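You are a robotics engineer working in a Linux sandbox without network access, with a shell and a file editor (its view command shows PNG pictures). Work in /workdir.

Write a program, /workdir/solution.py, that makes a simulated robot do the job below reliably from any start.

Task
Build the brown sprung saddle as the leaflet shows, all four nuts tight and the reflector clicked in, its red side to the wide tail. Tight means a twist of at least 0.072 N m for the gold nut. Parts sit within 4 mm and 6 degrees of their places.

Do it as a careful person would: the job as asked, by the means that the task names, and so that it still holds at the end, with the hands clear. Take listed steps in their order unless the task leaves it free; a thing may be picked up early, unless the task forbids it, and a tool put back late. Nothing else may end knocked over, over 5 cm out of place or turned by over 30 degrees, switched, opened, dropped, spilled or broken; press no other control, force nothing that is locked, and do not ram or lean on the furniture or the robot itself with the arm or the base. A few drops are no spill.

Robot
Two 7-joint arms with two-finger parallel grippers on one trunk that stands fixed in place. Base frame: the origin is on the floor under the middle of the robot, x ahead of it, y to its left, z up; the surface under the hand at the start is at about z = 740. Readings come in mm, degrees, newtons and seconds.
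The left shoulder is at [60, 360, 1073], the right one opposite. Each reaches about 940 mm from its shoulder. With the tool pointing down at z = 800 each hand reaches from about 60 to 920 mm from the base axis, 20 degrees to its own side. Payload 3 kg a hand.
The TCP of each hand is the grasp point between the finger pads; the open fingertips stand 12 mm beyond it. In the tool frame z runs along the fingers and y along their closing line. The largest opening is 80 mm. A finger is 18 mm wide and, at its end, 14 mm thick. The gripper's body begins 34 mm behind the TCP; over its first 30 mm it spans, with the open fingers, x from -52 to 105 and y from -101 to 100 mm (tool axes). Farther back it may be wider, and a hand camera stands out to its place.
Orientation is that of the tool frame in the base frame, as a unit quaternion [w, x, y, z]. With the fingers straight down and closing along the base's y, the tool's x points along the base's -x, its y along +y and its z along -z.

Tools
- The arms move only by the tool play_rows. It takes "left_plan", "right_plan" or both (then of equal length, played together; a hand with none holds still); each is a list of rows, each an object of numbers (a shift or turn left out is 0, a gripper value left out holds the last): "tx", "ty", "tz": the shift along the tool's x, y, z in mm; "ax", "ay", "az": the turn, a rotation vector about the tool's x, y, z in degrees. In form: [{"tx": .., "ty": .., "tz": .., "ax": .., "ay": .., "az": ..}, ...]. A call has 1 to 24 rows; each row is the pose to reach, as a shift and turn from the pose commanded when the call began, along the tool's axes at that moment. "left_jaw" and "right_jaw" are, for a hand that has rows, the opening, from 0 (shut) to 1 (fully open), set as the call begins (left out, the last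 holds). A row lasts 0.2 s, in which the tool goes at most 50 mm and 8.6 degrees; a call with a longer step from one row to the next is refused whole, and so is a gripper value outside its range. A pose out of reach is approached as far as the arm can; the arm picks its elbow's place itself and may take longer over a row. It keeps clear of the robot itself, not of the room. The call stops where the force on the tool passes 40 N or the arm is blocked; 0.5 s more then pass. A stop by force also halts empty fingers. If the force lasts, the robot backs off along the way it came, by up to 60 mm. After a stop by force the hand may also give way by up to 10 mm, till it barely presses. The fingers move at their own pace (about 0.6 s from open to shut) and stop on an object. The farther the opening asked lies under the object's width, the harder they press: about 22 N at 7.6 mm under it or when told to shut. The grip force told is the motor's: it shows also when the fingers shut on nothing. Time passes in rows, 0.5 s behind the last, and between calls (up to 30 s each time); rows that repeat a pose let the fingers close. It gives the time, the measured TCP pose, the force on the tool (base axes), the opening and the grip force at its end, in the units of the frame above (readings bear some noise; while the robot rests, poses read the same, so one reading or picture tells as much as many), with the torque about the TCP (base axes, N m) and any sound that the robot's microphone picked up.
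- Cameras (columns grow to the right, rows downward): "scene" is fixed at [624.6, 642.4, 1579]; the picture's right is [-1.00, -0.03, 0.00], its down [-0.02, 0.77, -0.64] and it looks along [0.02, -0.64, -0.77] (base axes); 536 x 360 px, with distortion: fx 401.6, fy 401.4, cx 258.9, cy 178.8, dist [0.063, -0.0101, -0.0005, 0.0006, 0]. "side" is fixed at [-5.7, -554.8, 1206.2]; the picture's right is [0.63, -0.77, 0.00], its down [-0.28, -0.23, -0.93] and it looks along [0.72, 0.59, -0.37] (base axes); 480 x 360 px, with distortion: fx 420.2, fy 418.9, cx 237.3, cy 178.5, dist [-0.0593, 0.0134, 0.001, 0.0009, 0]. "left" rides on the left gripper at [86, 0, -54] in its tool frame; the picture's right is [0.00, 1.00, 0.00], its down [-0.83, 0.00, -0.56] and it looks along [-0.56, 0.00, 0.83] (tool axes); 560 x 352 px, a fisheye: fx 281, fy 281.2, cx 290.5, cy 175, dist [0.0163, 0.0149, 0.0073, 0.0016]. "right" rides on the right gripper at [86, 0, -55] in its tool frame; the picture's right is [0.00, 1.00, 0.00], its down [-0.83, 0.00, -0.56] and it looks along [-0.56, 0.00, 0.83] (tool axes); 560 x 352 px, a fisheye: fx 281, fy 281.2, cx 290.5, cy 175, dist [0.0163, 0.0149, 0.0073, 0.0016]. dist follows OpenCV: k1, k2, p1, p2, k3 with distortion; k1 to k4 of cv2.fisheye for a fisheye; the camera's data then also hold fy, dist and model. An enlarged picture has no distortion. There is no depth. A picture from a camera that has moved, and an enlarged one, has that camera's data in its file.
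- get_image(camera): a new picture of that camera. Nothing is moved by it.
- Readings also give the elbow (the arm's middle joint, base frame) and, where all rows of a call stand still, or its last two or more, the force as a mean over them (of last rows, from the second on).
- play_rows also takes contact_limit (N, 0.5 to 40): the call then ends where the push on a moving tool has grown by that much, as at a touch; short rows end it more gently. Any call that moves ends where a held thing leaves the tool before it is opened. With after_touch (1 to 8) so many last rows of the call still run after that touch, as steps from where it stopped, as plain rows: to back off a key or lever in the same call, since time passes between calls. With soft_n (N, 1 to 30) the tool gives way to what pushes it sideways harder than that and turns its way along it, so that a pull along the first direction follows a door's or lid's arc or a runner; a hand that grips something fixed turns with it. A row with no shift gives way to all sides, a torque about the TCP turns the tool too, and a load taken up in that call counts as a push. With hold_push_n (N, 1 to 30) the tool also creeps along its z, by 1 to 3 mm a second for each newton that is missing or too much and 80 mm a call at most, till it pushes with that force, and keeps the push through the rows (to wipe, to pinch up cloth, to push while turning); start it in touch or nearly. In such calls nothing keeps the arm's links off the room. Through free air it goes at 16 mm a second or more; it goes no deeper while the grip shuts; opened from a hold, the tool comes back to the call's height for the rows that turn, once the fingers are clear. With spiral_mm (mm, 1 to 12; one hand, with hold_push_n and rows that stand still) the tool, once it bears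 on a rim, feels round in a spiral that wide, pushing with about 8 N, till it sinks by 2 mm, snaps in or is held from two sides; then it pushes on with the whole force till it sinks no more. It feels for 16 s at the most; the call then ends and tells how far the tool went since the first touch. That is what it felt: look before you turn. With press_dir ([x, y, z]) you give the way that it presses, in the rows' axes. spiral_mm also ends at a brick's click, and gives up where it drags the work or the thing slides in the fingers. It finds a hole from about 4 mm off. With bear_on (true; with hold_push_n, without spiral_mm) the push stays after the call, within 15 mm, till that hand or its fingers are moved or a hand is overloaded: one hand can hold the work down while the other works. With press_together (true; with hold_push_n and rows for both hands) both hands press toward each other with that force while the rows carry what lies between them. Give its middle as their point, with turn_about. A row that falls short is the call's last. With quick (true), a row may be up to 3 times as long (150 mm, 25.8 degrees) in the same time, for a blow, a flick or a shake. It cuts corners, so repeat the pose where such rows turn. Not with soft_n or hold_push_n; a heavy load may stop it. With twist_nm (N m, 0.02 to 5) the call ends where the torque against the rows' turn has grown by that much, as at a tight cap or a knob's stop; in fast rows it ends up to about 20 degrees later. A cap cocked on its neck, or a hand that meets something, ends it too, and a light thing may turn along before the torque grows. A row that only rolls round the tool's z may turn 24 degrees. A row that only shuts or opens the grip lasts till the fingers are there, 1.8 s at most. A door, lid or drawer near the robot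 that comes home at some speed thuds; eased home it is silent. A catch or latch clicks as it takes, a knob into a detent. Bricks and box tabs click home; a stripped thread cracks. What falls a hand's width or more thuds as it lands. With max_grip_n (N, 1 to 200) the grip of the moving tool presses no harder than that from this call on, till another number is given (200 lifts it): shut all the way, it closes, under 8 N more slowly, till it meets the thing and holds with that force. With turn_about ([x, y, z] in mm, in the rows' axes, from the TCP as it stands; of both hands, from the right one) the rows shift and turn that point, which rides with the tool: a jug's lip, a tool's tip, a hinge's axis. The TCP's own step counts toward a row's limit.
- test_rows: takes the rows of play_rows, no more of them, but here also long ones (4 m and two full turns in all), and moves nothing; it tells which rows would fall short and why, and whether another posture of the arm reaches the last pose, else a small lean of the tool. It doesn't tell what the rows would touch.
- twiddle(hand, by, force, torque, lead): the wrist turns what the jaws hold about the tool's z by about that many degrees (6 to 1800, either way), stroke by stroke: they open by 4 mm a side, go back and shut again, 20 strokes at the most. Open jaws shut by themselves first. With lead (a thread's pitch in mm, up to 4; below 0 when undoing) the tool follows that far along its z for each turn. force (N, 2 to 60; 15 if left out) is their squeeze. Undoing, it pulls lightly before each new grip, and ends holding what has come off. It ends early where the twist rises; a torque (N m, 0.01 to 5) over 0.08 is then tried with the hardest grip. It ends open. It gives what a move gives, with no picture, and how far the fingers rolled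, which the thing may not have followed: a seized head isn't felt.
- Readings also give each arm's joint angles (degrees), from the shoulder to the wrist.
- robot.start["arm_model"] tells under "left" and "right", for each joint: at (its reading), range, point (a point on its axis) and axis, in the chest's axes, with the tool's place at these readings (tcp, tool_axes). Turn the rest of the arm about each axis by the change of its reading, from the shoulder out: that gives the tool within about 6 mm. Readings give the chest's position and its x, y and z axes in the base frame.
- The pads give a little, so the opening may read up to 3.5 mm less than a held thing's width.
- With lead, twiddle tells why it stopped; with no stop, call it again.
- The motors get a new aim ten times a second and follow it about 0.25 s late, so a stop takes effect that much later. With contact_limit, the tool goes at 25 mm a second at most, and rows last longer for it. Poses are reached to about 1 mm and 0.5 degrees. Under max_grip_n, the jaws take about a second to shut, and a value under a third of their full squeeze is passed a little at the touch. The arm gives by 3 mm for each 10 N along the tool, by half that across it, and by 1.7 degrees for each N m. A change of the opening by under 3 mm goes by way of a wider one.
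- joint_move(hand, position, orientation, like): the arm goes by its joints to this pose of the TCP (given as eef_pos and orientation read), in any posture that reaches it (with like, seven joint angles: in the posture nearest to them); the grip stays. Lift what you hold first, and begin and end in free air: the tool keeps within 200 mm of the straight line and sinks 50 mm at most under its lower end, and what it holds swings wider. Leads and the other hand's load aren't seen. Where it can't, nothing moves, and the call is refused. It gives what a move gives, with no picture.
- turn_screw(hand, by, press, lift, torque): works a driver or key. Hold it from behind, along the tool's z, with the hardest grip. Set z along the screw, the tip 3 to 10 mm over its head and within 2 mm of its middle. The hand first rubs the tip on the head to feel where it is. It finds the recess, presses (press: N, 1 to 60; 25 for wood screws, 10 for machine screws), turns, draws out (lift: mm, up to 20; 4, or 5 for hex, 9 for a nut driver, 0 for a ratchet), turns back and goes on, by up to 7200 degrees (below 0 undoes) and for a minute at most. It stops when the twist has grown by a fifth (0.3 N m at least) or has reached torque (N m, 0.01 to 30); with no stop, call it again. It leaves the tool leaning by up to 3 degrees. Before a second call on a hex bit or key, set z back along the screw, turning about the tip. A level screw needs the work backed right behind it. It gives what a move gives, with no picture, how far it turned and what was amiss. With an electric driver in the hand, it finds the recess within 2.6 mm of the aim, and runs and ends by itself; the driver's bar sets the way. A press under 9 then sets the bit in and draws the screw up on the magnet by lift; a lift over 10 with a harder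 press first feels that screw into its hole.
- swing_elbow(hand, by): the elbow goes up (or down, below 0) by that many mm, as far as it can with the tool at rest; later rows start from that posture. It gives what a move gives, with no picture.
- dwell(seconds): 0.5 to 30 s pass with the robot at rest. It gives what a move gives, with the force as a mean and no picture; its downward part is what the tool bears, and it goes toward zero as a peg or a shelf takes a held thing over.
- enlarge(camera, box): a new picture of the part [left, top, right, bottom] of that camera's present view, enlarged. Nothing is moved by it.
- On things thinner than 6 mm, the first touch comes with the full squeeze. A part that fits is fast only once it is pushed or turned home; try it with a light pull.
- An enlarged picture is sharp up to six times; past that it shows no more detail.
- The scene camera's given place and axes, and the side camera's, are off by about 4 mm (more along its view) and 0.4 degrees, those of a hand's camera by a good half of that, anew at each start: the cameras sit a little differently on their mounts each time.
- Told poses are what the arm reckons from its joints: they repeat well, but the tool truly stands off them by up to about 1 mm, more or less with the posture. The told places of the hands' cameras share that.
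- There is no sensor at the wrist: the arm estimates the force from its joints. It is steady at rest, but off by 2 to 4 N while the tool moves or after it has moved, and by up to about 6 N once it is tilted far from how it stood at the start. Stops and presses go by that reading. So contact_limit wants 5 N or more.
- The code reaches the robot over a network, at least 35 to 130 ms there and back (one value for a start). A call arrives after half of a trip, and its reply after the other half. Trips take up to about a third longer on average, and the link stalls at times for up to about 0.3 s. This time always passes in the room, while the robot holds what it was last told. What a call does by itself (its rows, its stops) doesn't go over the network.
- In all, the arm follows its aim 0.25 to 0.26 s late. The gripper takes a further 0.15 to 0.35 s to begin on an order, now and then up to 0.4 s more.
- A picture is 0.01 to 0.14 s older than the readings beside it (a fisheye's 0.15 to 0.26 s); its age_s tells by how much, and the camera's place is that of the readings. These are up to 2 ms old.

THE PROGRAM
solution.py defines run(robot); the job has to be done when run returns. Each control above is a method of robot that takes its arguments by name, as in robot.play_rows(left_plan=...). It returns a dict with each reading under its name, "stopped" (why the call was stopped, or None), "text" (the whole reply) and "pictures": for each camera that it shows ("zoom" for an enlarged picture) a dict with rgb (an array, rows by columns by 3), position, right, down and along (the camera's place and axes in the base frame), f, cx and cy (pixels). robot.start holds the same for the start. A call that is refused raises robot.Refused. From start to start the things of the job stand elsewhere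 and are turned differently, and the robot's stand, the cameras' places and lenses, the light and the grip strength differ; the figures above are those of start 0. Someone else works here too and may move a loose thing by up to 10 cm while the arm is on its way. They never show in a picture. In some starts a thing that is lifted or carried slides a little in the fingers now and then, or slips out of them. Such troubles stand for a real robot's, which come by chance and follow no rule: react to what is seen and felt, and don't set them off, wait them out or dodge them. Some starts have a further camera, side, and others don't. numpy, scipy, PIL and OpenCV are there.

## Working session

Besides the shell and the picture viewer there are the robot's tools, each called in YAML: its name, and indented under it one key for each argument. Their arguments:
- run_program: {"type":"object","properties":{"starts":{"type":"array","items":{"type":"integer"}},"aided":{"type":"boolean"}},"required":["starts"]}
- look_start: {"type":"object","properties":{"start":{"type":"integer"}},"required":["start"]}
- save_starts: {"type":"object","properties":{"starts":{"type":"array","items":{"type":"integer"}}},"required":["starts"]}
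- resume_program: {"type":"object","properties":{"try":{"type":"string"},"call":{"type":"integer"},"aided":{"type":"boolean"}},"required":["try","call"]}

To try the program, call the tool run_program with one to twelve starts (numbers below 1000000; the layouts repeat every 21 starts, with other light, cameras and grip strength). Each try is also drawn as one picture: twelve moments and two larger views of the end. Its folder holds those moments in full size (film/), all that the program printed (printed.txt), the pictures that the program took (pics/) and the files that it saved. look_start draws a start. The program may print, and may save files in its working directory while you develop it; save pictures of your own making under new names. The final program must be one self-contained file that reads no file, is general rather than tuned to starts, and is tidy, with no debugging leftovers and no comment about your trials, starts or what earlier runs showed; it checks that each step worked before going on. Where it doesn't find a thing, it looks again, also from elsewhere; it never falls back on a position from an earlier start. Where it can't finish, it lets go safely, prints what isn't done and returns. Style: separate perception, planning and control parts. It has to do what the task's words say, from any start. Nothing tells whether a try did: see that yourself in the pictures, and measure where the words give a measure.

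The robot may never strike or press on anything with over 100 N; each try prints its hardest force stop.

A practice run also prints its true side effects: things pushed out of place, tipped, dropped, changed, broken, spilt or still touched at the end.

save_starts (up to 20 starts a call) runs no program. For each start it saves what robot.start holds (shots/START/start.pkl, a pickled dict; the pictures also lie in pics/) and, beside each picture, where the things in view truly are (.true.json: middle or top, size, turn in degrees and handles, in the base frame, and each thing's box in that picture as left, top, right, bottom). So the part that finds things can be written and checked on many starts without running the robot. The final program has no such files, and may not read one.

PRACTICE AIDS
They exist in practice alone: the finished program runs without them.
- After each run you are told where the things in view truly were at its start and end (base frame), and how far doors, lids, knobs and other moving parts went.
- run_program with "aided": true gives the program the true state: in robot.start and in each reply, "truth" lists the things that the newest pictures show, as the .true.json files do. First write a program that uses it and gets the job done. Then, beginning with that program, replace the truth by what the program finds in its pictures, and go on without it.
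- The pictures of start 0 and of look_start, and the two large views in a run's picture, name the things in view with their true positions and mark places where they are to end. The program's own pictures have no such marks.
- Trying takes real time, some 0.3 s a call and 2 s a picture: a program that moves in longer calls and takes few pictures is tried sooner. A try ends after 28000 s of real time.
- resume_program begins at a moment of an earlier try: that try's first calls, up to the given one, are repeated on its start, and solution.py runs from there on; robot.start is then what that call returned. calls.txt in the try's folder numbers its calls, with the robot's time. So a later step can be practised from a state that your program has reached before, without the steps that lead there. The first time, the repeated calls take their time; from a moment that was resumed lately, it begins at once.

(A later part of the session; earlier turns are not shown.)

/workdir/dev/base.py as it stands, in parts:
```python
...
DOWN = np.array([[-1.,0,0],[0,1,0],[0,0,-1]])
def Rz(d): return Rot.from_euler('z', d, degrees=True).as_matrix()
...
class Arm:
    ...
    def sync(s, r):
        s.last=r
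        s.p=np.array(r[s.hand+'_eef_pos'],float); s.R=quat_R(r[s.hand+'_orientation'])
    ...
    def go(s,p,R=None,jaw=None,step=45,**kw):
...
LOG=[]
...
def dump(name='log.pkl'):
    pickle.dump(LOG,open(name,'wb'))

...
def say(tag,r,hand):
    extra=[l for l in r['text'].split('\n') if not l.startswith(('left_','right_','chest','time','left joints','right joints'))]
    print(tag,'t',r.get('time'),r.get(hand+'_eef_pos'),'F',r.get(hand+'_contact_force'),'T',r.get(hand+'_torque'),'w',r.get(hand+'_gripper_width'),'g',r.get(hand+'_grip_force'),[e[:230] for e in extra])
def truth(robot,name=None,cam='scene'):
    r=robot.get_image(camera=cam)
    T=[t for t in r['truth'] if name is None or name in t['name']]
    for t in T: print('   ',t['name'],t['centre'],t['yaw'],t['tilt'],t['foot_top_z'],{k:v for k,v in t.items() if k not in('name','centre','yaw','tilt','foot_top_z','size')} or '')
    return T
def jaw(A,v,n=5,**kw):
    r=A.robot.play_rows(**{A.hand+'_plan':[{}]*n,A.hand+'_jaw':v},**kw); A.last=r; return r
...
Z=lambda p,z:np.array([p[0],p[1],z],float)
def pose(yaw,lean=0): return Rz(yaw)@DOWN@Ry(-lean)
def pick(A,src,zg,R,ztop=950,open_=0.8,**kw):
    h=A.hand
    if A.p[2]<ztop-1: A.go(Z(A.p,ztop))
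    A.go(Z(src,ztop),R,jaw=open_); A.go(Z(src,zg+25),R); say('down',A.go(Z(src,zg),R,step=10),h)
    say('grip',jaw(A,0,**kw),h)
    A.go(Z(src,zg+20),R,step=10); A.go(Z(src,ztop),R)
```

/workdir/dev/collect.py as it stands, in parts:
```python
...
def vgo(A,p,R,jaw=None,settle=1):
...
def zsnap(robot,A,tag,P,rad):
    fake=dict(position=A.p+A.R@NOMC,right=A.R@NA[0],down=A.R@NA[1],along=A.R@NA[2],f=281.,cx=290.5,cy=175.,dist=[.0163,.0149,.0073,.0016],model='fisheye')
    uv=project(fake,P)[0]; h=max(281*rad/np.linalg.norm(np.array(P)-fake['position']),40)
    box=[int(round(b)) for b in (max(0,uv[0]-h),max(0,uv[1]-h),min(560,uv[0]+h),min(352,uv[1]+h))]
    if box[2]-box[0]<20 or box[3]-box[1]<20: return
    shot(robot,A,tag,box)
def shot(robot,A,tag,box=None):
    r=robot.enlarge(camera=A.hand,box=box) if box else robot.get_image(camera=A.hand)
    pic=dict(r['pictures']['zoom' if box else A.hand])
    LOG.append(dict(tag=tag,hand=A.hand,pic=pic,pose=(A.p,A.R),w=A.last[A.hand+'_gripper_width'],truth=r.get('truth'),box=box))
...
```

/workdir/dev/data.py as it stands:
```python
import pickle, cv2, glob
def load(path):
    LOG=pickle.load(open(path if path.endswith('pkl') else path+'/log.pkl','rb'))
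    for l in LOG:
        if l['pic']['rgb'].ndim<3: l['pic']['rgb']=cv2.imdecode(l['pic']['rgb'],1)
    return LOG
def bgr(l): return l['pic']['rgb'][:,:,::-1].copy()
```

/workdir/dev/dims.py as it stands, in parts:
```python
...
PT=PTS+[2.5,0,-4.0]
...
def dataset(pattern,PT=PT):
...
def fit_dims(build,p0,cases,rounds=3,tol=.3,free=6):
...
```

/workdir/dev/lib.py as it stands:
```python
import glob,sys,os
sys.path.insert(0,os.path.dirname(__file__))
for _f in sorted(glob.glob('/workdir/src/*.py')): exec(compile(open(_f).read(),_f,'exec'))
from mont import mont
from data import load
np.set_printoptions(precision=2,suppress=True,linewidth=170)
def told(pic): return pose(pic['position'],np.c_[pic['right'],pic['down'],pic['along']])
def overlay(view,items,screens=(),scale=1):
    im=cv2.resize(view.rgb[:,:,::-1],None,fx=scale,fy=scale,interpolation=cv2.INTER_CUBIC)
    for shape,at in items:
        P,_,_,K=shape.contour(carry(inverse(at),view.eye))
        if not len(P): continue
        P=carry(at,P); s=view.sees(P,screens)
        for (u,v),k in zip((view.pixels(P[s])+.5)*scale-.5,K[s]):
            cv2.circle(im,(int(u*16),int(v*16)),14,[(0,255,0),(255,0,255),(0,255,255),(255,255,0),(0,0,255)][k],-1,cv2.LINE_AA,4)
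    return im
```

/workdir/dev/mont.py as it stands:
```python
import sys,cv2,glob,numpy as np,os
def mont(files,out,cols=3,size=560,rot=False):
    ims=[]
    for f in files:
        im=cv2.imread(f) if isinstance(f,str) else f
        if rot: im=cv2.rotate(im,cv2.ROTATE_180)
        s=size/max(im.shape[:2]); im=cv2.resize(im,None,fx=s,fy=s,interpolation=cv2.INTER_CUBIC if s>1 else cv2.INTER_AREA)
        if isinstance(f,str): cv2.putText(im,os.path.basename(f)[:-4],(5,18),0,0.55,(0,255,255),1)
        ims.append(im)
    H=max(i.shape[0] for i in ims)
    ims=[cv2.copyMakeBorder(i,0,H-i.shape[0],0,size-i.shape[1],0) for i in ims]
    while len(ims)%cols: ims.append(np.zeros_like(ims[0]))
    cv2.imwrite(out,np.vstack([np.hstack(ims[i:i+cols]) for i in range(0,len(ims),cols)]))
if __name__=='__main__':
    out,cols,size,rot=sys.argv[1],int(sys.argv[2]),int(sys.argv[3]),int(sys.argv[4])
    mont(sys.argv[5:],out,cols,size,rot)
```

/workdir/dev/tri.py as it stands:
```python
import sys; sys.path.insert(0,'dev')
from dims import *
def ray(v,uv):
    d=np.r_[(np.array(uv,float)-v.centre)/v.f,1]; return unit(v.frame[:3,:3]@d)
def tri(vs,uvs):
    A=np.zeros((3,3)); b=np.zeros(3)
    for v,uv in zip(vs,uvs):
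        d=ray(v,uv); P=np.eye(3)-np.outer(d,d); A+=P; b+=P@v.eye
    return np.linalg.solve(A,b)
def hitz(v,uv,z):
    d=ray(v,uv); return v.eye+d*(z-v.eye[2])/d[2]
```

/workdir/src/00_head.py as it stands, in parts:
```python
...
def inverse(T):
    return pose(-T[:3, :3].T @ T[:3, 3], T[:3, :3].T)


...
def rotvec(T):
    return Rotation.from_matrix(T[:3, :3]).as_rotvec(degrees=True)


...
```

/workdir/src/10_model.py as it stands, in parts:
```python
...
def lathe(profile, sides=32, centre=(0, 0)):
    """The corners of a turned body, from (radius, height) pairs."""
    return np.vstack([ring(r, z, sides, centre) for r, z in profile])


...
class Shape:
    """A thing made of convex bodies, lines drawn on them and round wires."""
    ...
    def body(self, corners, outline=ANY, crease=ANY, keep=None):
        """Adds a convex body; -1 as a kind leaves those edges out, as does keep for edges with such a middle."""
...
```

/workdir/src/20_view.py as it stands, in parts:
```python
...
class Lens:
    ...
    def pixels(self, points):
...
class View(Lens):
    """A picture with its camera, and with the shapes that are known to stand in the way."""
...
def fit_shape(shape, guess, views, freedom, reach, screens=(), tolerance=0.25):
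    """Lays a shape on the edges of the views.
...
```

View /workdir/view/a.png

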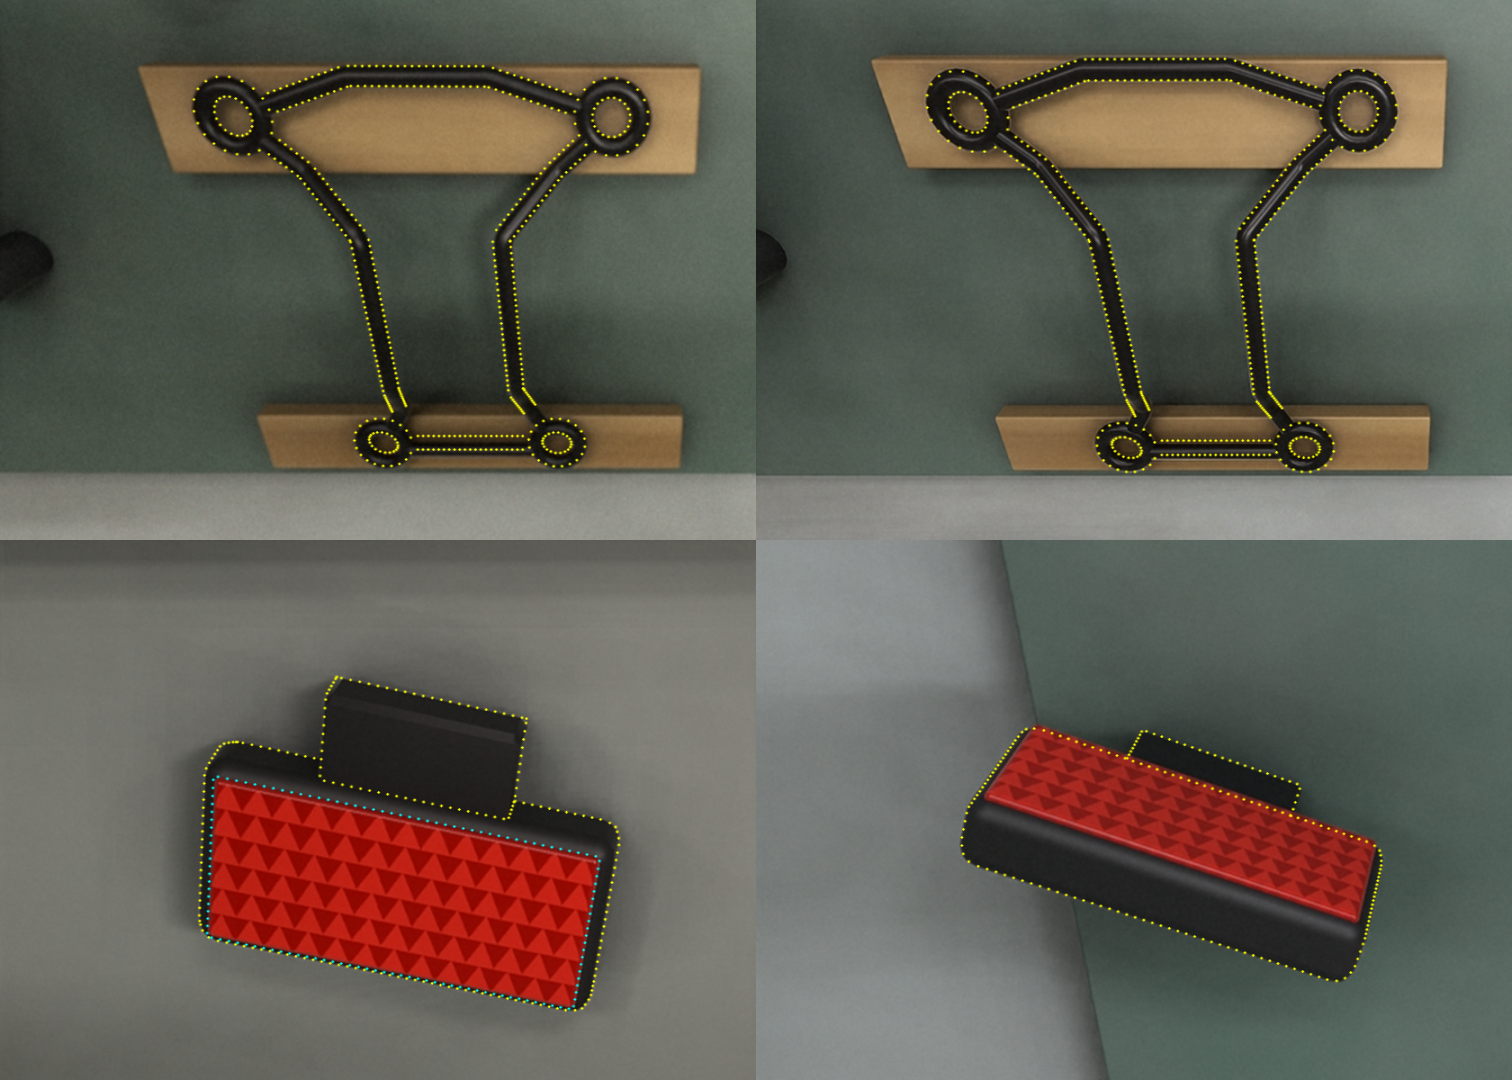

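```bash
cd /workdir && sed -n 52,70p runs/006_start5/calls.txt; sed -n '/def run/,$p' runs/006_start5/solution.py | head -60; python3 -c "
import json
for t in json.load(open('shots/5/pics/000_scene.true.json'))['things']: print({k:v for k,v in t.items() if k!='box'})
"
```

```text
52 76.5 s play_rows
53 77.5 s play_rows
54 77.5 s get_image
55 79.4 s play_rows
56 80.8 s play_rows
57 81.9 s play_rows
58 83.8 s play_rows
59 85.0 s play_rows
60 86.3 s play_rows
61 88.3 s play_rows
62 88.3 s get_image
63 89.5 s play_rows
64 108.4 s play_rows
65 109.5 s play_rows
66 111.4 s play_rows
67 112.3 s play_rows
68 112.4 s get_image
69 115.1 s play_rows
70 117.3 s play_rows
def run(robot):
    L=Arm(robot,'left'); Rr=Arm(robot,'right')
    c=np.array([540,50,0.])
    RL,RR,NL,NR=c+[-60,55,0],c+[-60,-55,0],c+[57,33,0],c+[57,-33,0]
    def spring(A,src,R,dst,tag,R2=None):
        R2=R if R2 is None else R2
        pick(A,src,795,R,ztop=950); h=A.hand
        A.go(Z(dst,950),R2); truth(robot,tag,h)
        A.go(Z(dst,890),R2,step=30)
        say('touch',A.go(Z(dst,865),R2,step=5,contact_limit=6),h)
        jaw(A,0.8); A.go(Z(A.p,950)); truth(robot,tag,h)
    def cap(A,src,zg,R,dst,tag,R2=None):
        R2=R if R2 is None else R2
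        pick(A,src,zg,R,ztop=935); h=A.hand
        A.go(Z(dst,935),R2); truth(robot,tag,h)
        A.go(Z(dst,914),R2,step=10)
        pd=list(map(float,R2.T@[0,0,-1]))
        r=robot.play_rows(**{h+'_plan':[{}]*3},hold_push_n=8,spiral_mm=4,press_dir=pd); A.sync(r); say('spiral',r,h)
        say('touch',A.go(Z(A.p,875),R2,step=5,contact_limit=6),h)
        jaw(A,0.75); A.go(Z(A.p,935)); truth(robot,tag,h)
    Rr.go([450,-400,1100],DOWN)
    spring(L,[480,209],pose(-90,10),RL,'wide',pose(0,10))
    spring(L,[522,407],DOWN,RR,'wide')
    L.go([450,400,1100],DOWN)
    spring(Rr,[490,-100],pose(90,20),NL,'slim',pose(0,20))
    spring(Rr,[493,-292],DOWN,NR,'slim')
    cap(Rr,[618,-254],765,DOWN,NR,'small')
    Rr.go([450,-400,1100],DOWN)
    cap(L,[358,95],753,pose(0,15),NL,'small')
    cap(L,[410,386],765,DOWN,RR,'large')
    cap(L,[500,310],768,DOWN,RL,'large')
    L.go([500,50,960],DOWN); snap(robot,'left','all',box=[150,50,430,330])
    L.go([615,295,950],DOWN)
    for p,yaw in [((615,295,880),0),((680,295,900),0),((615,295,860),-90),((615,295,860),60)]:
        L.sync(L.go(p,pose(yaw))); snap(robot,'left','rail',box=[130,20,450,340]); LOG[-1]['pose']=(L.p,L.R)
    dump()
{'name': 'wide coil spring', 'centre': [522.0, 407.0, 775.0], 'size': [43.0, 43.0, 46.0], 'yaw': 151.0, 'tilt': 0, 'foot_top_z': [752.0, 798.0]}
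{'name': 'large spring cap', 'centre': [410.0, 386.0, 758.0], 'size': [43.0, 41.0, 12.0], 'yaw': -55.0, 'tilt': 0, 'foot_top_z': [752.0, 764.0]}
{'name': 'wide coil spring', 'centre': [480.0, 209.0, 775.0], 'size': [43.0, 43.0, 46.0], 'yaw': -21.0, 'tilt': 0, 'foot_top_z': [752.0, 798.0]}
{'name': 'large spring cap', 'centre': [500.0, 310.0, 764.0], 'size': [43.0, 41.0, 12.0], 'yaw': -90.0, 'tilt': 0, 'foot_top_z': [758.0, 770.0]}
{'name': 'slim coil spring', 'centre': [493.0, -292.0, 775.0], 'size': [34.0, 34.0, 46.0], 'yaw': 36.0, 'tilt': 0, 'foot_top_z': [752.0, 798.0]}
{'name': 'small spring cap', 'centre': [358.0, 95.0, 746.0], 'size': [34.0, 33.0, 12.0], 'yaw': -160.0, 'tilt': 0, 'foot_top_z': [740.0, 752.0]}
{'name': 'slim coil spring', 'centre': [490.0, -100.0, 775.0], 'size': [34.0, 34.0, 46.0], 'yaw': 163.0, 'tilt': 0, 'foot_top_z': [752.0, 798.0]}
{'name': 'small spring cap', 'centre': [618.0, -254.0, 758.0], 'size': [34.0, 33.0, 12.0], 'yaw': 105.0, 'tilt': 0, 'foot_top_z': [752.0, 764.0]}
{'name': 'rail frame', 'centre': [615.0, 295.0, 770.0], 'size': [133.0, 145.0, 22.0], 'yaw': -90.0, 'tilt': 0, 'foot_top_z': [759.0, 781.0]}
{'name': 'gold nut', 'centre': [550.0, -140.0, 768.0], 'size': [17.0, 17.0, 8.0], 'yaw': -90.0, 'tilt': 0, 'foot_top_z': [764.0, 772.0]}
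{'name': 'gold nut', 'centre': [550.0, -195.0, 768.0], 'size': [17.0, 17.0, 8.0], 'yaw': -73.0, 'tilt': 0, 'foot_top_z': [764.0, 772.0]}
{'name': 'gold nut', 'centre': [602.0, -140.0, 768.0], 'size': [17.0, 17.0, 8.0], 'yaw': -56.0, 'tilt': 0, 'foot_top_z': [764.0, 772.0]}
{'name': 'gold nut', 'centre': [602.0, -195.0, 768.0], 'size': [17.0, 17.0, 8.0], 'yaw': -39.0, 'tilt': 0, 'foot_top_z': [764.0, 772.0]}
{'name': 'tail reflector', 'centre': [410.0, -130.0, 772.0], 'size': [56.0, 11.0, 40.0], 'yaw': 15.0, 'tilt': 0, 'foot_top_z': [752.0, 792.0]}
{'name': 'brown saddle', 'centre': [540.0, 50.0, 825.0], 'size': [229.0, 286.0, 145.0], 'yaw': -90.0, 'tilt': 0, 'foot_top_z': [752.0, 897.0]}
{'name': 'saddle work board', 'centre': [540.0, 50.0, 777.0], 'size': [720.0, 320.0, 74.0], 'yaw': -90.0, 'tilt': 0, 'foot_top_z': [740.0, 814.0]}
```

```bash
cd /workdir && python3 - <<'E'
s=open('dev/collect.py').read()
open('dev/helpers.py','w').write(s[:s.index('def run')])
E
cat > dev/mech.py <<'E'
def tru(robot,name,cam):
    return [t for t in robot.get_image(camera=cam)['truth'] if name in t['name']]
def studs(robot,cam):
    t=tru(robot,'brown saddle',cam)[0]; print('saddle',t['centre'],t['yaw'],t['tilt'])
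    c=np.array(t['centre']); R=Rz(t['yaw']+90)
    return {k:c+R@[x,y,0] for k,(x,y) in dict(RL=(-60,55),RR=(-60,-55),NL=(58,33),NR=(58,-33),S=(-106.5,0),C=(-1,0)).items()}
def looks(robot,A,tag,dst,z,R,rad=60):
    for k,dy in enumerate((25,-25)):
        vgo(A,Z(dst,z)+R@[0,dy,0],R); zsnap(robot,A,f'{tag}#{k}',Z(dst,905),rad)
def seat(robot,A,dst,R,ztop,zok,zlow):
    for off in ((0,0),(1.5,0),(-1.5,0),(0,1.5),(0,-1.5),(1.5,1.5),(-1.5,1.5),(1.5,-1.5),(-1.5,-1.5)):
        d=Z(dst,0)+[off[0],off[1],0]
        A.go(Z(d,ztop),R,step=15); r=A.go(Z(d,zlow),R,step=4,contact_limit=5); say(f'touch{off}',r,A.hand)
        if A.p[2]<zok: return True
        A.go(Z(A.p,ztop),R)
    return False
def run(robot):
    L=Arm(robot,'left'); Rr=Arm(robot,'right')
    def cap(A,src,zg,R,key,tag):
        pick(A,src,zg,R,ztop=945); h=A.hand
        A.go([540,50,945],R); dst=studs(robot,h)[key]
        looks(robot,A,tag,dst,945,R)
        if not seat(robot,A,dst,R,914,892,875): raise SystemExit
        jaw(A,0.75); A.go(Z(A.p,945)); truth(robot,tag,h)
    try:
        Rr.go([450,-300,950],DOWN,jaw=1); vgo(Rr,[450,-300,950],DOWN); shot(robot,Rr,'fingers',[140,220,440,352])
        cap(Rr,[618,-254],765,DOWN,'NR','small')
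        Rr.go([450,-400,1100],DOWN)
        L.go([450,300,950],DOWN,jaw=1); vgo(L,[450,300,950],DOWN); shot(robot,L,'fingers',[140,220,440,352])
        cap(L,[358,95],753.5,pose(0,15),'NL','small')
        cap(L,[410,386],765,DOWN,'RR','large')
        cap(L,[500,310],771,DOWN,'RL','large')
        pick(L,[617,295],772,DOWN,ztop=945); truth(robot,'rail','left')
        L.go([540,50,945],DOWN); dst=studs(robot,'left')['C']; truth(robot,'rail','left')
        for k,dy in enumerate((30,-30)):
            vgo(L,Z(dst,960)+[0,dy,0],DOWN); shot(robot,L,f'rail#{k}',[110,0,470,352])
        seat(robot,L,dst,DOWN,915,902,885); truth(robot,'rail','left')
        jaw(L,0.8); L.go(Z(L.p,960)); truth(robot,None,'left')
        for k,dy in enumerate((40,-40)):
            vgo(L,Z(dst,985)+[0,dy,0],DOWN); zsnap(robot,L,f'stack#{k}',Z(dst,880)-[20,0,0],90)
        L.go([450,400,1100],DOWN)
    finally:
        for l in LOG: l['pic']['rgb']=cv2.imencode('.png',l['pic']['rgb'])[1]
        dump()
E
cat dev/base.py dev/helpers.py dev/mech.py > solution.py
```

```text
(no output)
```

resume_program:
  try: "006_start5"
  call: 54
  aided: true

```text
start 5: the program ran to its end; ended at 119 s after 42 calls; force stops 0; side effects: sprung cap3 is still touched; picture: runs/008_start5/film.png
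truly, at the start (base frame, mm): wide coil spring middle [522.0, 407.0, 775.0], turned 151.0 degrees; large spring cap middle [410.0, 386.0, 758.0], turned -55.0 degrees; wide coil spring middle [480.0, 209.0, 775.0], turned -21.0 degrees; large spring cap middle [500.0, 310.0, 764.0], turned -90.0 degrees; slim coil spring middle [493.0, -292.0, 775.0], turned 36.0 degrees; small spring cap middle [358.0, 95.0, 746.0], turned -160.0 degrees; slim coil spring middle [490.0, -100.0, 775.0], turned 163.0 degrees; small spring cap middle [618.0, -254.0, 758.0], turned 105.0 degrees; rail frame middle [615.0, 295.0, 770.0], turned -90.0 degrees; gold nut middle [550.0, -140.0, 768.0], turned -90.0 degrees; gold nut middle [550.0, -195.0, 768.0], turned -73.0 degrees; gold nut middle [602.0, -140.0, 768.0], turned -56.0 degrees; gold nut middle [602.0, -195.0, 768.0], turned -39.0 degrees; tail reflector middle [410.0, -130.0, 772.0], turned 15.0 degrees; brown saddle middle [540.0, 50.0, 825.0], turned -90.0 degrees; saddle work board middle [540.0, 50.0, 777.0], turned -90.0 degrees
truly, at the end (base frame, mm): wide coil spring middle [480.0, -5.0, 853.0], turned 150.0 degrees; large spring cap middle [410.0, 386.0, 758.0], turned -55.0 degrees; wide coil spring middle [480.0, 104.0, 853.0], turned 69.0 degrees; large spring cap middle [500.0, 310.0, 764.0], turned -90.0 degrees; slim coil spring middle [597.0, 17.0, 853.0], turned 36.0 degrees; small spring cap middle [358.0, 95.0, 746.0], turned -160.0 degrees; slim coil spring middle [597.0, 83.0, 853.0], turned 73.0 degrees; small spring cap middle [597.0, 16.0, 908.0], turned 106.0 degrees; rail frame middle [615.0, 295.0, 770.0], turned -90.0 degrees; gold nut middle [550.0, -140.0, 768.0], turned -90.0 degrees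; gold nut middle [550.0, -195.0, 768.0], turned -73.0 degrees; gold nut middle [602.0, -140.0, 768.0], turned -56.0 degrees; gold nut middle [602.0, -195.0, 768.0], turned -39.0 degrees; tail reflector middle [410.0, -130.0, 772.0], turned 15.0 degrees; brown saddle middle [540.0, 50.0, 825.0], turned -90.0 degrees; saddle work board middle [540.0, 50.0, 777.0], turned -90.0 degrees
t 86.9 [617.9, -254.2, 764.7] F [0.7, -0.3, 1.7] T [0.12, 0.09, 0.04] w 32.2 g 37.7 []
saddle [540.0, 50.0, 825.0] -90.0 0
touch(0, 0) t 96.2 [598.2, 17.5, 908.4] F [1.3, -0.3, 2.1] T [0.05, 0.08, -0.02] w 32.2 g 38.3 ["stopped in row 3 (right hand): the force on the tool changed by as much as was asked; the commanded pose now lies on the row's line, as far along as the tool got"]
touch(1.5, 0) t 98.9 [599.2, 16.8, 908.4] F [-0.8, 1.0, -0.5] T [-0.15, 0.11, 0.11] w 32.2 g 38.3 ["stopped in row 3 (right hand): the force on the tool changed by as much as was asked; the commanded pose now lies on the row's line, as far along as the tool got"]
touch(-1.5, 0) t 101.8 [597.3, 16.7, 906.2] F [2.1, 0.3, 0.1] T [0.0, 0.12, 0.08] w 32.2 g 38.3 ["stopped in row 4 (right hand): the force on the tool changed by as much as was asked; the commanded pose now lies on the row's line, as far along as the tool got"]
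touch(0, 1.5) t 104.4 [598.5, 19.0, 910.0] F [0.2, 0.6, 1.9] T [-0.02, 0.05, 0.1] w 31.9 g 38.0 ["stopped in row 3 (right hand): the force on the tool changed by as much as was asked; the commanded pose now lies on the row's line, as far along as the tool got"]
touch(0, -1.5) t 107.0 [598.2, 15.5, 908.5] F [-0.2, 0.0, -0.6] T [0.01, 0.01, 0.01] w 31.9 g 37.8 ["stopped in row 3 (right hand): the force on the tool changed by as much as was asked; the commanded pose now lies on the row's line, as far along as the tool got"]
touch(1.5, 1.5) t 109.6 [599.0, 18.5, 909.7] F [0.0, -0.1, 2.3] T [0.13, 0.08, 0.18] w 31.9 g 37.6 ["stopped in row 3 (right hand): the force on the tool changed by as much as was asked; the commanded pose now lies on the row's line, as far along as the tool got"]
touch(-1.5, 1.5) t 112.2 [596.9, 18.0, 909.7] F [1.4, 0.8, 2.1] T [-0.07, 0.16, 0.12] w 31.9 g 37.9 ["stopped in row 3 (right hand): the force on the tool changed by as much as was asked; the commanded pose now lies on the row's line, as far along as the tool got"]
touch(1.5, -1.5) t 115.0 [599.4, 15.8, 909.0] F [0.5, 0.6, 0.7] T [-0.01, 0.08, -0.06] w 31.9 g 37.9 ["stopped in row 4 (right hand): the force on the tool changed by as much as was asked; the commanded pose now lies on the row's line, as far along as the tool got"]
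touch(-1.5, -1.5) t 117.8 [597.3, 16.3, 908.3] F [1.4, 0.3, 0.9] T [0.1, 0.04, 0.08] w 31.9 g 38.2 ["stopped in row 4 (right hand): the force on the tool changed by as much as was asked; the commanded pose now lies on the row's line, as far along as the tool got"]
```

```bash
cd /workdir && ls runs/008_start5 runs/008_start5/pics | head -30; python3 - <<'E'
import sys; sys.path.insert(0,'dev')
from lib import *
from data import bgr
L=load('runs/008_start5')
print([(l['tag'],l['pose'][0]) for l in L])
f=cv2.imread('runs/008_start5/film.png')
mont([bgr(l) for l in L[1:]]+[f[600:,640:]],'view/a.png',3,600)
E
```

```text
runs/008_start5:
calls.txt
film
film.png
log.pkl
pics
printed.txt
solution.py

runs/008_start5/pics:
068_right.json
068_right.png
071_zoom.json
071_zoom.png
081_right.json
081_right.png
083_zoom.json
083_zoom.png
085_zoom.json
085_zoom.png
[('fingers', array([ 450.2, -300.1,  950.3])), ('small#0', array([597.8,  42.1, 945.6])), ('small#1', array([597.7,  -8.1, 944.9]))]
```

View /workdir/view/a.png

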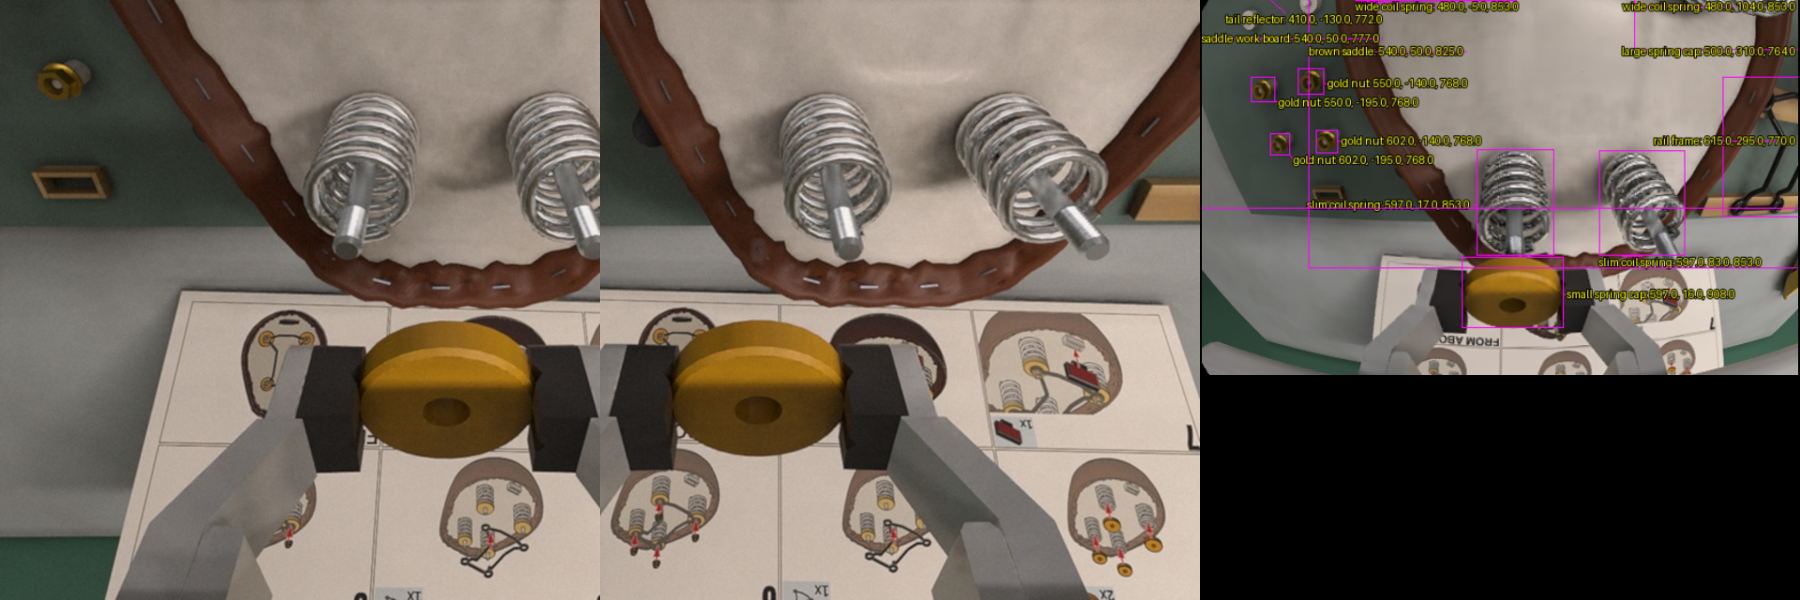

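```bash
cd /workdir && python3 - <<'E'
import sys; sys.path.insert(0,'dev')
from tri import *
D=dataset('runs/008_start5'.replace('008','008')) if False else None
L=load('runs/008_start5')
r,_=cal([L[0]['pic']],80,PT); F=r.at@pose(-M[:3,3]); mount=inverse(F)@M; print(r.support,mount[:3,3]-M[:3,3])
for l in L: l['tool']=told(l['pic'])@inverse(M); l['view']=View(l['tool']@mount,l['pic']); print(l['tool'][:3,3],l['pose'][0],rotvec(l['tool']@inverse(pose(turn=(0,180,0)))))
def stud(rs,ch,cr): return Shape(.8).body(lathe([(rs,-14),(rs,-ch),(rs-cr,0)],24),ANY,ANY,keep=lambda m:m[2]>-13.9)
V=[l['view'] for l in L[1:]]
ims=[]
r=fit_shape(stud(4,1.5,1.5),pose((598,17,897)),V,[2,2,2,.2,.2,0],4); print(r.at[:3,3],r.support)
p,ats=fit_dims(stud,[4,1.5,1.5],[(V,r.at)],3,tol=.5); print(ats[0][:3,3])
for v in V:
    u=(v.pixels(r.at[:3,3])[0]*4).astype(int); ims.append(overlay(v,[(stud(*p),ats[0])],scale=4)[u[1]-300:u[1]+150,u[0]-225:u[0]+225])
Vt=[View(mount,l['pic']) for l in L[1:]]
for R in (16.7,17):
    r=fit_shape(cap(R,10,4.5,7.4,.9),pose((0,0,7),(0,180,0)),Vt,[2,.5,2,1,3,0],4); print(R,r.at[:3,3],r.at[:3,2],r.support)
u=(Vt[0].pixels(r.at[:3,3])[0]*2).astype(int); ims.append(overlay(Vt[0],[(cap(R,10,4.5,7.4,.9),r.at)],scale=2)[u[1]-225:u[1]+225,u[0]-225:u[0]+225])
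mont(ims,'view/a.png',3,560)
E
```

```text
0.8666209796634337 [ 1.53 -0.53 -0.57]
[ 450.42 -299.27  950.42] [ 450.2 -300.1  950.3] [ 0.14  0.19 -0.07]
[597.68  42.93 945.45] [597.8  42.1 945.6] [0.2  0.24 0.23]
[597.53  -7.52 944.91] [597.7  -8.1 944.9] [-0.33 -0.14 -0.27]
[598.24  16.86 896.61] 0.48111059708483783
dims [4.   1.5  1.12] rms 0.219
dims [4.   1.61 1.09] rms 0.151
dims [3.96 1.59 1.02] rms 0.148
[598.22  16.85 896.56]
16.7 [1.22 0.   6.79] [ 0.  0. -1.] 0.6198105826714503
17 [-0.05  0.03  7.62] [-0. -0. -1.] 0.6217453418354789
```

View /workdir/view/a.png

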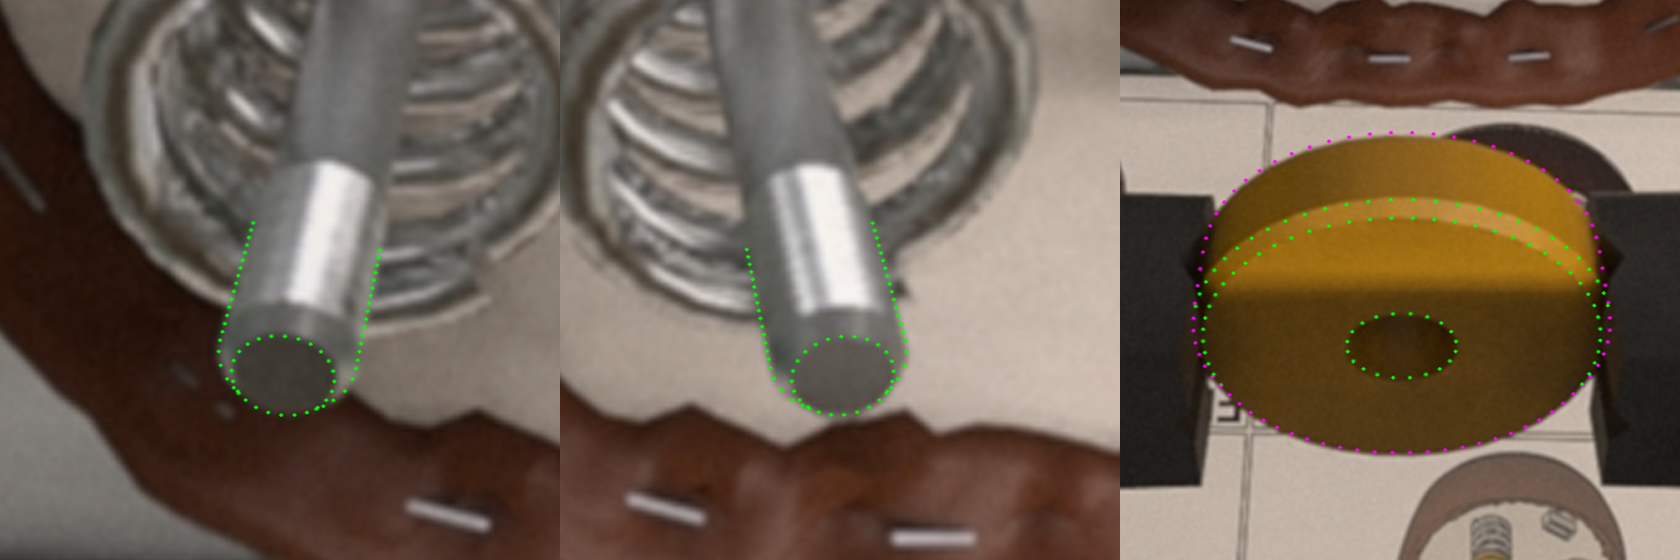

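```bash
cd /workdir && sed -n 68,92p runs/008_start5/calls.txt | tr '\n' ';'; cat > dev/mech2.py <<'E'
np.set_printoptions(precision=2,suppress=True,linewidth=160)
def run(robot):
    A=Arm(robot,'right'); h='right'
    C=np.array(A.p); p0=A.p.copy(); R0=A.R.copy()
    def step(d,n=1,settle=0,tag='',**kw):
        nonlocal C
        dt=R0.T@np.array(d,float)
        rows=[dict(tx=dt[0]*(i+1)/n,ty=dt[1]*(i+1)/n,tz=dt[2]*(i+1)/n) for i in range(n)]
        r=robot.play_rows(right_plan=rows+[rows[-1]]*settle,**kw); A.sync(r); C=C+d
        print(tag,d,'err',A.p-C,'rot',Rot.from_matrix(A.R@DOWN.T).as_rotvec(degrees=True),'F',r['right_contact_force'],r['stopped'])
        return r
    step([0,0,0]); step([0,0,0],settle=8)
    for d in ([0,40,0],[0,0,0],[0,-40,0],[0,0,0],[-40,0,0],[40,0,0],[0,0,30],[0,0,-30],[0,.5,0],[0,.5,0],[0,.5,0],[0,-.5,0],[0,-.5,0],[0,-.5,0],[.5,0,0],[.5,0,0],[-.5,0,0],[-.5,0,0],[-.5,0,0],[-.5,0,0]): step(d)
    tgt=np.array([598.3,16.15,914])
    for off in ((0,0),(.8,0),(-.8,0),(0,.8),(0,-.8),(1.5,0),(0,1.5)):
        t=tgt+[off[0],off[1],0]
        A.go(t+[0,0,6],DOWN); A.go(t,DOWN,step=3)
        for _ in range(2):
            if np.linalg.norm((A.p-t)[:2])>.25: A.go(t,A.R)
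        print(off,'hover',A.p-t,Rot.from_matrix(A.R@DOWN.T).as_rotvec(degrees=True),A.last['right_contact_force'])
        r=A.go(Z(A.p,896),A.R,step=3,contact_limit=12); say('  push',r,h)
        A.go(Z(A.p,914),A.R,step=6); truth(robot,'brown','right'); truth(robot,'small','right')
E
cat dev/base.py dev/helpers.py dev/mech2.py > solution.py
```

```text
68 93.7 s play_rows;69 93.8 s enlarge;70 95.0 s play_rows;71 96.2 s play_rows;72 96.9 s play_rows;73 97.7 s play_rows;74 98.9 s play_rows;75 99.6 s play_rows;76 100.4 s play_rows;77 101.8 s play_rows;78 102.5 s play_rows;79 103.2 s play_rows;80 104.4 s play_rows;81 105.1 s play_rows;82 105.9 s play_rows;83 107.0 s play_rows;84 107.8 s play_rows;85 108.5 s play_rows;86 109.6 s play_rows;87 110.4 s play_rows;88 111.1 s play_rows;89 112.2 s play_rows;90 113.0 s play_rows;91 113.7 s play_rows;92 115.0 s play_rows;
```

resume_program:
  try: "008_start5"
  call: 69
  aided: true

```text
start 5: the program ran to its end; ended at 156 s after 76 calls; force stops 0; side effects: sprung cap3 is still touched; picture: runs/009_start5/film.png
truly, at the start (base frame, mm): wide coil spring middle [522.0, 407.0, 775.0], turned 151.0 degrees; large spring cap middle [410.0, 386.0, 758.0], turned -55.0 degrees; wide coil spring middle [480.0, 209.0, 775.0], turned -21.0 degrees; large spring cap middle [500.0, 310.0, 764.0], turned -90.0 degrees; slim coil spring middle [493.0, -292.0, 775.0], turned 36.0 degrees; small spring cap middle [358.0, 95.0, 746.0], turned -160.0 degrees; slim coil spring middle [490.0, -100.0, 775.0], turned 163.0 degrees; small spring cap middle [618.0, -254.0, 758.0], turned 105.0 degrees; rail frame middle [615.0, 295.0, 770.0], turned -90.0 degrees; gold nut middle [550.0, -140.0, 768.0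], turned -90.0 degrees; gold nut middle [550.0, -195.0, 768.0], turned -73.0 degrees; gold nut middle [602.0, -140.0, 768.0], turned -56.0 degrees; gold nut middle [602.0, -195.0, 768.0], turned -39.0 degrees; tail reflector middle [410.0, -130.0, 772.0], turned 15.0 degrees; brown saddle middle [540.0, 50.0, 825.0], turned -90.0 degrees; saddle work board middle [540.0, 50.0, 777.0], turned -90.0 degrees
truly, at the end (base frame, mm): wide coil spring middle [480.0, -5.0, 853.0], turned 150.0 degrees; large spring cap middle [410.0, 386.0, 758.0], turned -55.0 degrees; wide coil spring middle [480.0, 104.0, 853.0], turned 69.0 degrees; large spring cap middle [500.0, 310.0, 764.0], turned -90.0 degrees; slim coil spring middle [597.0, 17.0, 853.0], turned 36.0 degrees; small spring cap middle [358.0, 95.0, 746.0], turned -160.0 degrees; slim coil spring middle [597.0, 83.0, 853.0], turned 73.0 degrees; small spring cap middle [598.0, 18.0, 908.0], turned 106.0 degrees; rail frame middle [615.0, 295.0, 770.0], turned -90.0 degrees; gold nut middle [550.0, -140.0, 768.0], turned -90.0 degrees; gold nut middle [550.0, -195.0, 768.0], turned -73.0 degrees; gold nut middle [602.0, -140.0, 768.0], turned -56.0 degrees; gold nut middle [602.0, -195.0, 768.0], turned -39.0 degrees; tail reflector middle [410.0, -130.0, 772.0], turned 14.0 degrees; brown saddle middle [540.0, 50.0, 825.0], turned -90.0 degrees; saddle work board middle [540.0, 50.0, 777.0], turned -90.0 degrees
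5  0.15 0.4 ] [ 0.46  0.11 -0.23] [-0.3, -0.2, 0.5]
  push t 117.2 [598.7, 16.2, 895.2] F [0.0, 0.4, 2.1] T [0.01, 0.0, 0.11] w 31.9 g 38.4 []
    brown saddle [540.0, 50.0, 825.0] -90.0 0 [752.0, 897.0] 
    small spring cap [358.0, 95.0, 746.0] -160.0 0 [740.0, 752.0] 
    small spring cap [599.0, 16.0, 907.0] 105.0 0 [901.0, 914.0] 
(0.8, 0) hover [ 0.1  -0.35 -0.1 ] [-0.23 -0.23  0.34] [1.1, 0.2, 1.1]
  push t 123.6 [598.7, 16.1, 895.9] F [0.0, 0.9, 1.9] T [-0.06, -0.02, 0.16] w 31.9 g 38.3 []
    brown saddle [540.0, 50.0, 825.0] -90.0 0 [752.0, 897.0] 
    small spring cap [358.0, 95.0, 746.0] -160.0 0 [740.0, 752.0] 
    small spring cap [599.0, 16.0, 908.0] 106.0 0 [902.0, 914.0] 
(-0.8, 0) hover [ 0.3   0.15 -0.3 ] [-0.34  0.   -0.11] [0.7, 0.5, 0.4]
  push t 130.1 [597.2, 16.7, 896.1] F [0.5, -0.1, 2.2] T [0.01, 0.08, 0.12] w 31.9 g 37.8 []
    brown saddle [540.0, 50.0, 825.0] -90.0 0 [752.0, 897.0] 
    small spring cap [358.0, 95.0, 746.0] -160.0 0 [740.0, 752.0] 
    small spring cap [597.0, 17.0, 908.0] 105.0 0 [902.0, 914.0] 
(0, 0.8) hover [-0.9  -0.45 -0.7 ] [ 0.23 -0.34  0.46] [0.5, -0.6, 1.9]
  push t 136.5 [597.9, 16.6, 896.1] F [-0.6, 0.1, 2.1] T [-0.05, -0.03, 0.11] w 31.9 g 38.3 []
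    brown saddle [540.0, 50.0, 825.0] -90.0 0 [752.0, 897.0] 
    small spring cap [358.0, 95.0, 746.0] -160.0 0 [740.0, 752.0] 
    small spring cap [598.0, 17.0, 908.0] 106.0 0 [901.0, 914.0] 
(0, -0.8) hover [-0.1   0.15  0.4 ] [-0.34 -0.11 -0.11] [0.4, 0.5, 1.6]
  push t 141.3 [597.9, 15.9, 896.5] F [0.6, 3.3, 1.8] T [0.05, 0.02, 0.33] w 31.9 g 38.1 []
    brown saddle [540.0, 50.0, 825.0] -90.0 0 [752.0, 897.0] 
    small spring cap [358.0, 95.0, 746.0] -160.0 0 [740.0, 752.0] 
    small spring cap [598.0, 16.0, 907.0] 105.0 0 [900.0, 913.0] 
(1.5, 0) hover [ 0.1   0.35 -0.2 ] [ 0.34  0.34 -0.11] [0.8, -0.5, 0.9]
  push t 147.7 [599.3, 16.7, 895.4] F [-0.4, 0.8, 1.3] T [-0.02, 0.07, 0.18] w 31.9 g 38.1 []
    brown saddle [540.0, 50.0, 825.0] -90.0 0 [752.0, 897.0] 
    small spring cap [358.0, 95.0, 746.0] -160.0 0 [740.0, 752.0] 
    small spring cap [599.0, 17.0, 907.0] 105.0 0 [901.0, 913.0] 
(0, 1.5) hover [ 0.2  -0.45 -0.3 ] [-0.34 -0.11 -0.11] [0.7, 0.7, 0.9]
  push t 154.4 [598.6, 17.4, 895.9] F [0.6, -0.4, 2.4] T [-0.04, 0.13, 0.04] w 31.9 g 38.0 []
    brown saddle [540.0, 50.0, 825.0] -90.0 0 [752.0, 897.0] 
    small spring cap [358.0, 95.0, 746.0] -160.0 0 [740.0, 752.0] 
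    small spring cap [598.0, 18.0, 908.0] 106.0 0 [902.0, 914.0]
```

```bash
cd /workdir && cut -c1-200 runs/009_start5/printed.txt | head -32
```

```text
 [0, 0, 0] err [0.  0.3 0. ] rot [-0.23 -0.23 -0.23] F [1.1, -0.3, 0.2] None
 [0, 0, 0] err [0.  0.3 0. ] rot [-0.23 -0.23 -0.23] F [1.3, -0.2, -0.1] None
 [0, 40, 0] err [ 0.5 -0.7  0. ] rot [-0.46 -0.23 -0.34] F [1.0, 0.7, 0.8] None
 [0, 0, 0] err [-0.1 -0.2 -0.2] rot [-0.34 -0.23 -0.23] F [0.3, 0.8, 0.9] None
 [0, -40, 0] err [-0.3  0.3  0.2] rot [-0.23 -0.23 -0.23] F [0.5, 1.2, 0.0] None
 [0, 0, 0] err [0.2 0.  0.4] rot [-0.34 -0.23 -0.34] F [1.1, -0.5, -0.3] None
 [-40, 0, 0] err [0.6 0.2 0.2] rot [-0.34 -0.34 -0.23] F [1.9, -0.4, 1.1] None
 [40, 0, 0] err [-0.8  0.2  0. ] rot [-0.23 -0.11 -0.23] F [0.6, -0.3, 1.1] None
 [0, 0, 30] err [0.1 0.1 0. ] rot [-0.34 -0.23 -0.23] F [0.7, 1.3, -0.5] None
 [0, 0, -30] err [0.4 0.1 0.5] rot [-0.23 -0.23 -0.23] F [0.2, -0.1, 1.5] None
 [0, 0.5, 0] err [ 0.2 -0.3  0.3] rot [-0.34 -0.23 -0.23] F [0.8, 0.0, 1.0] None
 [0, 0.5, 0] err [0.6 0.1 0.3] rot [-0.34 -0.23 -0.23] F [1.1, 0.4, 1.5] None
 [0, 0.5, 0] err [ 0.5 -0.4  0.3] rot [-0.34 -0.23 -0.23] F [1.2, 0.5, 1.5] None
 [0, -0.5, 0] err [0.5 0.1 0.3] rot [-0.34 -0.23 -0.23] F [1.3, 0.7, 1.7] None
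 [0, -0.5, 0] err [0.5 0.6 0.3] rot [-0.34 -0.23 -0.23] F [1.2, 0.3, 1.6] None
 [0, -0.5, 0] err [0.2 0.4 0.1] rot [-0.34 -0.23 -0.23] F [0.3, 0.3, 0.5] None
 [0.5, 0, 0] err [-0.3  0.4  0.1] rot [-0.34 -0.23 -0.23] F [0.5, 0.6, 0.8] None
 [0.5, 0, 0] err [0.  0.1 0. ] rot [-0.34 -0.23 -0.23] F [0.6, -0.3, 1.0] None
 [-0.5, 0, 0] err [0.4 0.1 0. ] rot [-0.34 -0.23 -0.23] F [0.3, 0.2, 1.1] None
 [-0.5, 0, 0] err [0.  0.4 0.1] rot [-0.34 -0.23 -0.23] F [0.8, 0.4, 2.3] None
 [-0.5, 0, 0] err [0.6 0.4 0.2] rot [-0.34 -0.23 -0.23] F [0.7, 0.8, 1.9] None
 [-0.5, 0, 0] err [0.2 0.7 0.1] rot [-0.34 -0.23 -0.23] F [2.4, 0.5, 1.7] None
(0, 0) hover [0.5  0.15 0.4 ] [ 0.46  0.11 -0.23] [-0.3, -0.2, 0.5]
  push t 117.2 [598.7, 16.2, 895.2] F [0.0, 0.4, 2.1] T [0.01, 0.0, 0.11] w 31.9 g 38.4 []
    brown saddle [540.0, 50.0, 825.0] -90.0 0 [752.0, 897.0] 
    small spring cap [358.0, 95.0, 746.0] -160.0 0 [740.0, 752.0] 
    small spring cap [599.0, 16.0, 907.0] 105.0 0 [901.0, 914.0] 
(0.8, 0) hover [ 0.1  -0.35 -0.1 ] [-0.23 -0.23  0.34] [1.1, 0.2, 1.1]
  push t 123.6 [598.7, 16.1, 895.9] F [0.0, 0.9, 1.9] T [-0.06, -0.02, 0.16] w 31.9 g 38.3 []
    brown saddle [540.0, 50.0, 825.0] -90.0 0 [752.0, 897.0] 
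    small spring cap [358.0, 95.0, 746.0] -160.0 0 [740.0, 752.0] 
    small spring cap [599.0, 16.0, 908.0] 106.0 0 [902.0, 914.0] 
```

```bash
cd /workdir && python3 - <<'E'
s=open('dev/mech.py').read()
s=s.replace("contact_limit=5","contact_limit=12")
s=s.replace("""        Rr.go([450,-300,950],DOWN,jaw=1); vgo(Rr,[450,-300,950],DOWN); shot(robot,Rr,'fingers',[140,220,440,352])
        cap(Rr,[618,-254],765,DOWN,'NR','small')
""","""        seat(robot,Rr,[598.2,16.5,0],DOWN,914,892,875); jaw(Rr,.75); Rr.go(Z(Rr.p,945))
""")
s=s.replace("((0,0),(1.5,0),(-1.5,0),(0,1.5),(0,-1.5),(1.5,1.5),(-1.5,1.5),(1.5,-1.5),(-1.5,-1.5))","((0,0),(1.5,0),(-1.5,0),(0,1.5),(0,-1.5))")
open('dev/mech.py','w').write(s)
b=open('dev/base.py').read()
b=b.replace("[e[:230] for e in extra]","[e[:(60 if 'as was asked' in e else 330)] for e in extra]")
open('dev/base.py','w').write(b)
E
cat dev/base.py dev/helpers.py dev/mech.py > solution.py
```

```text
(no output)
```

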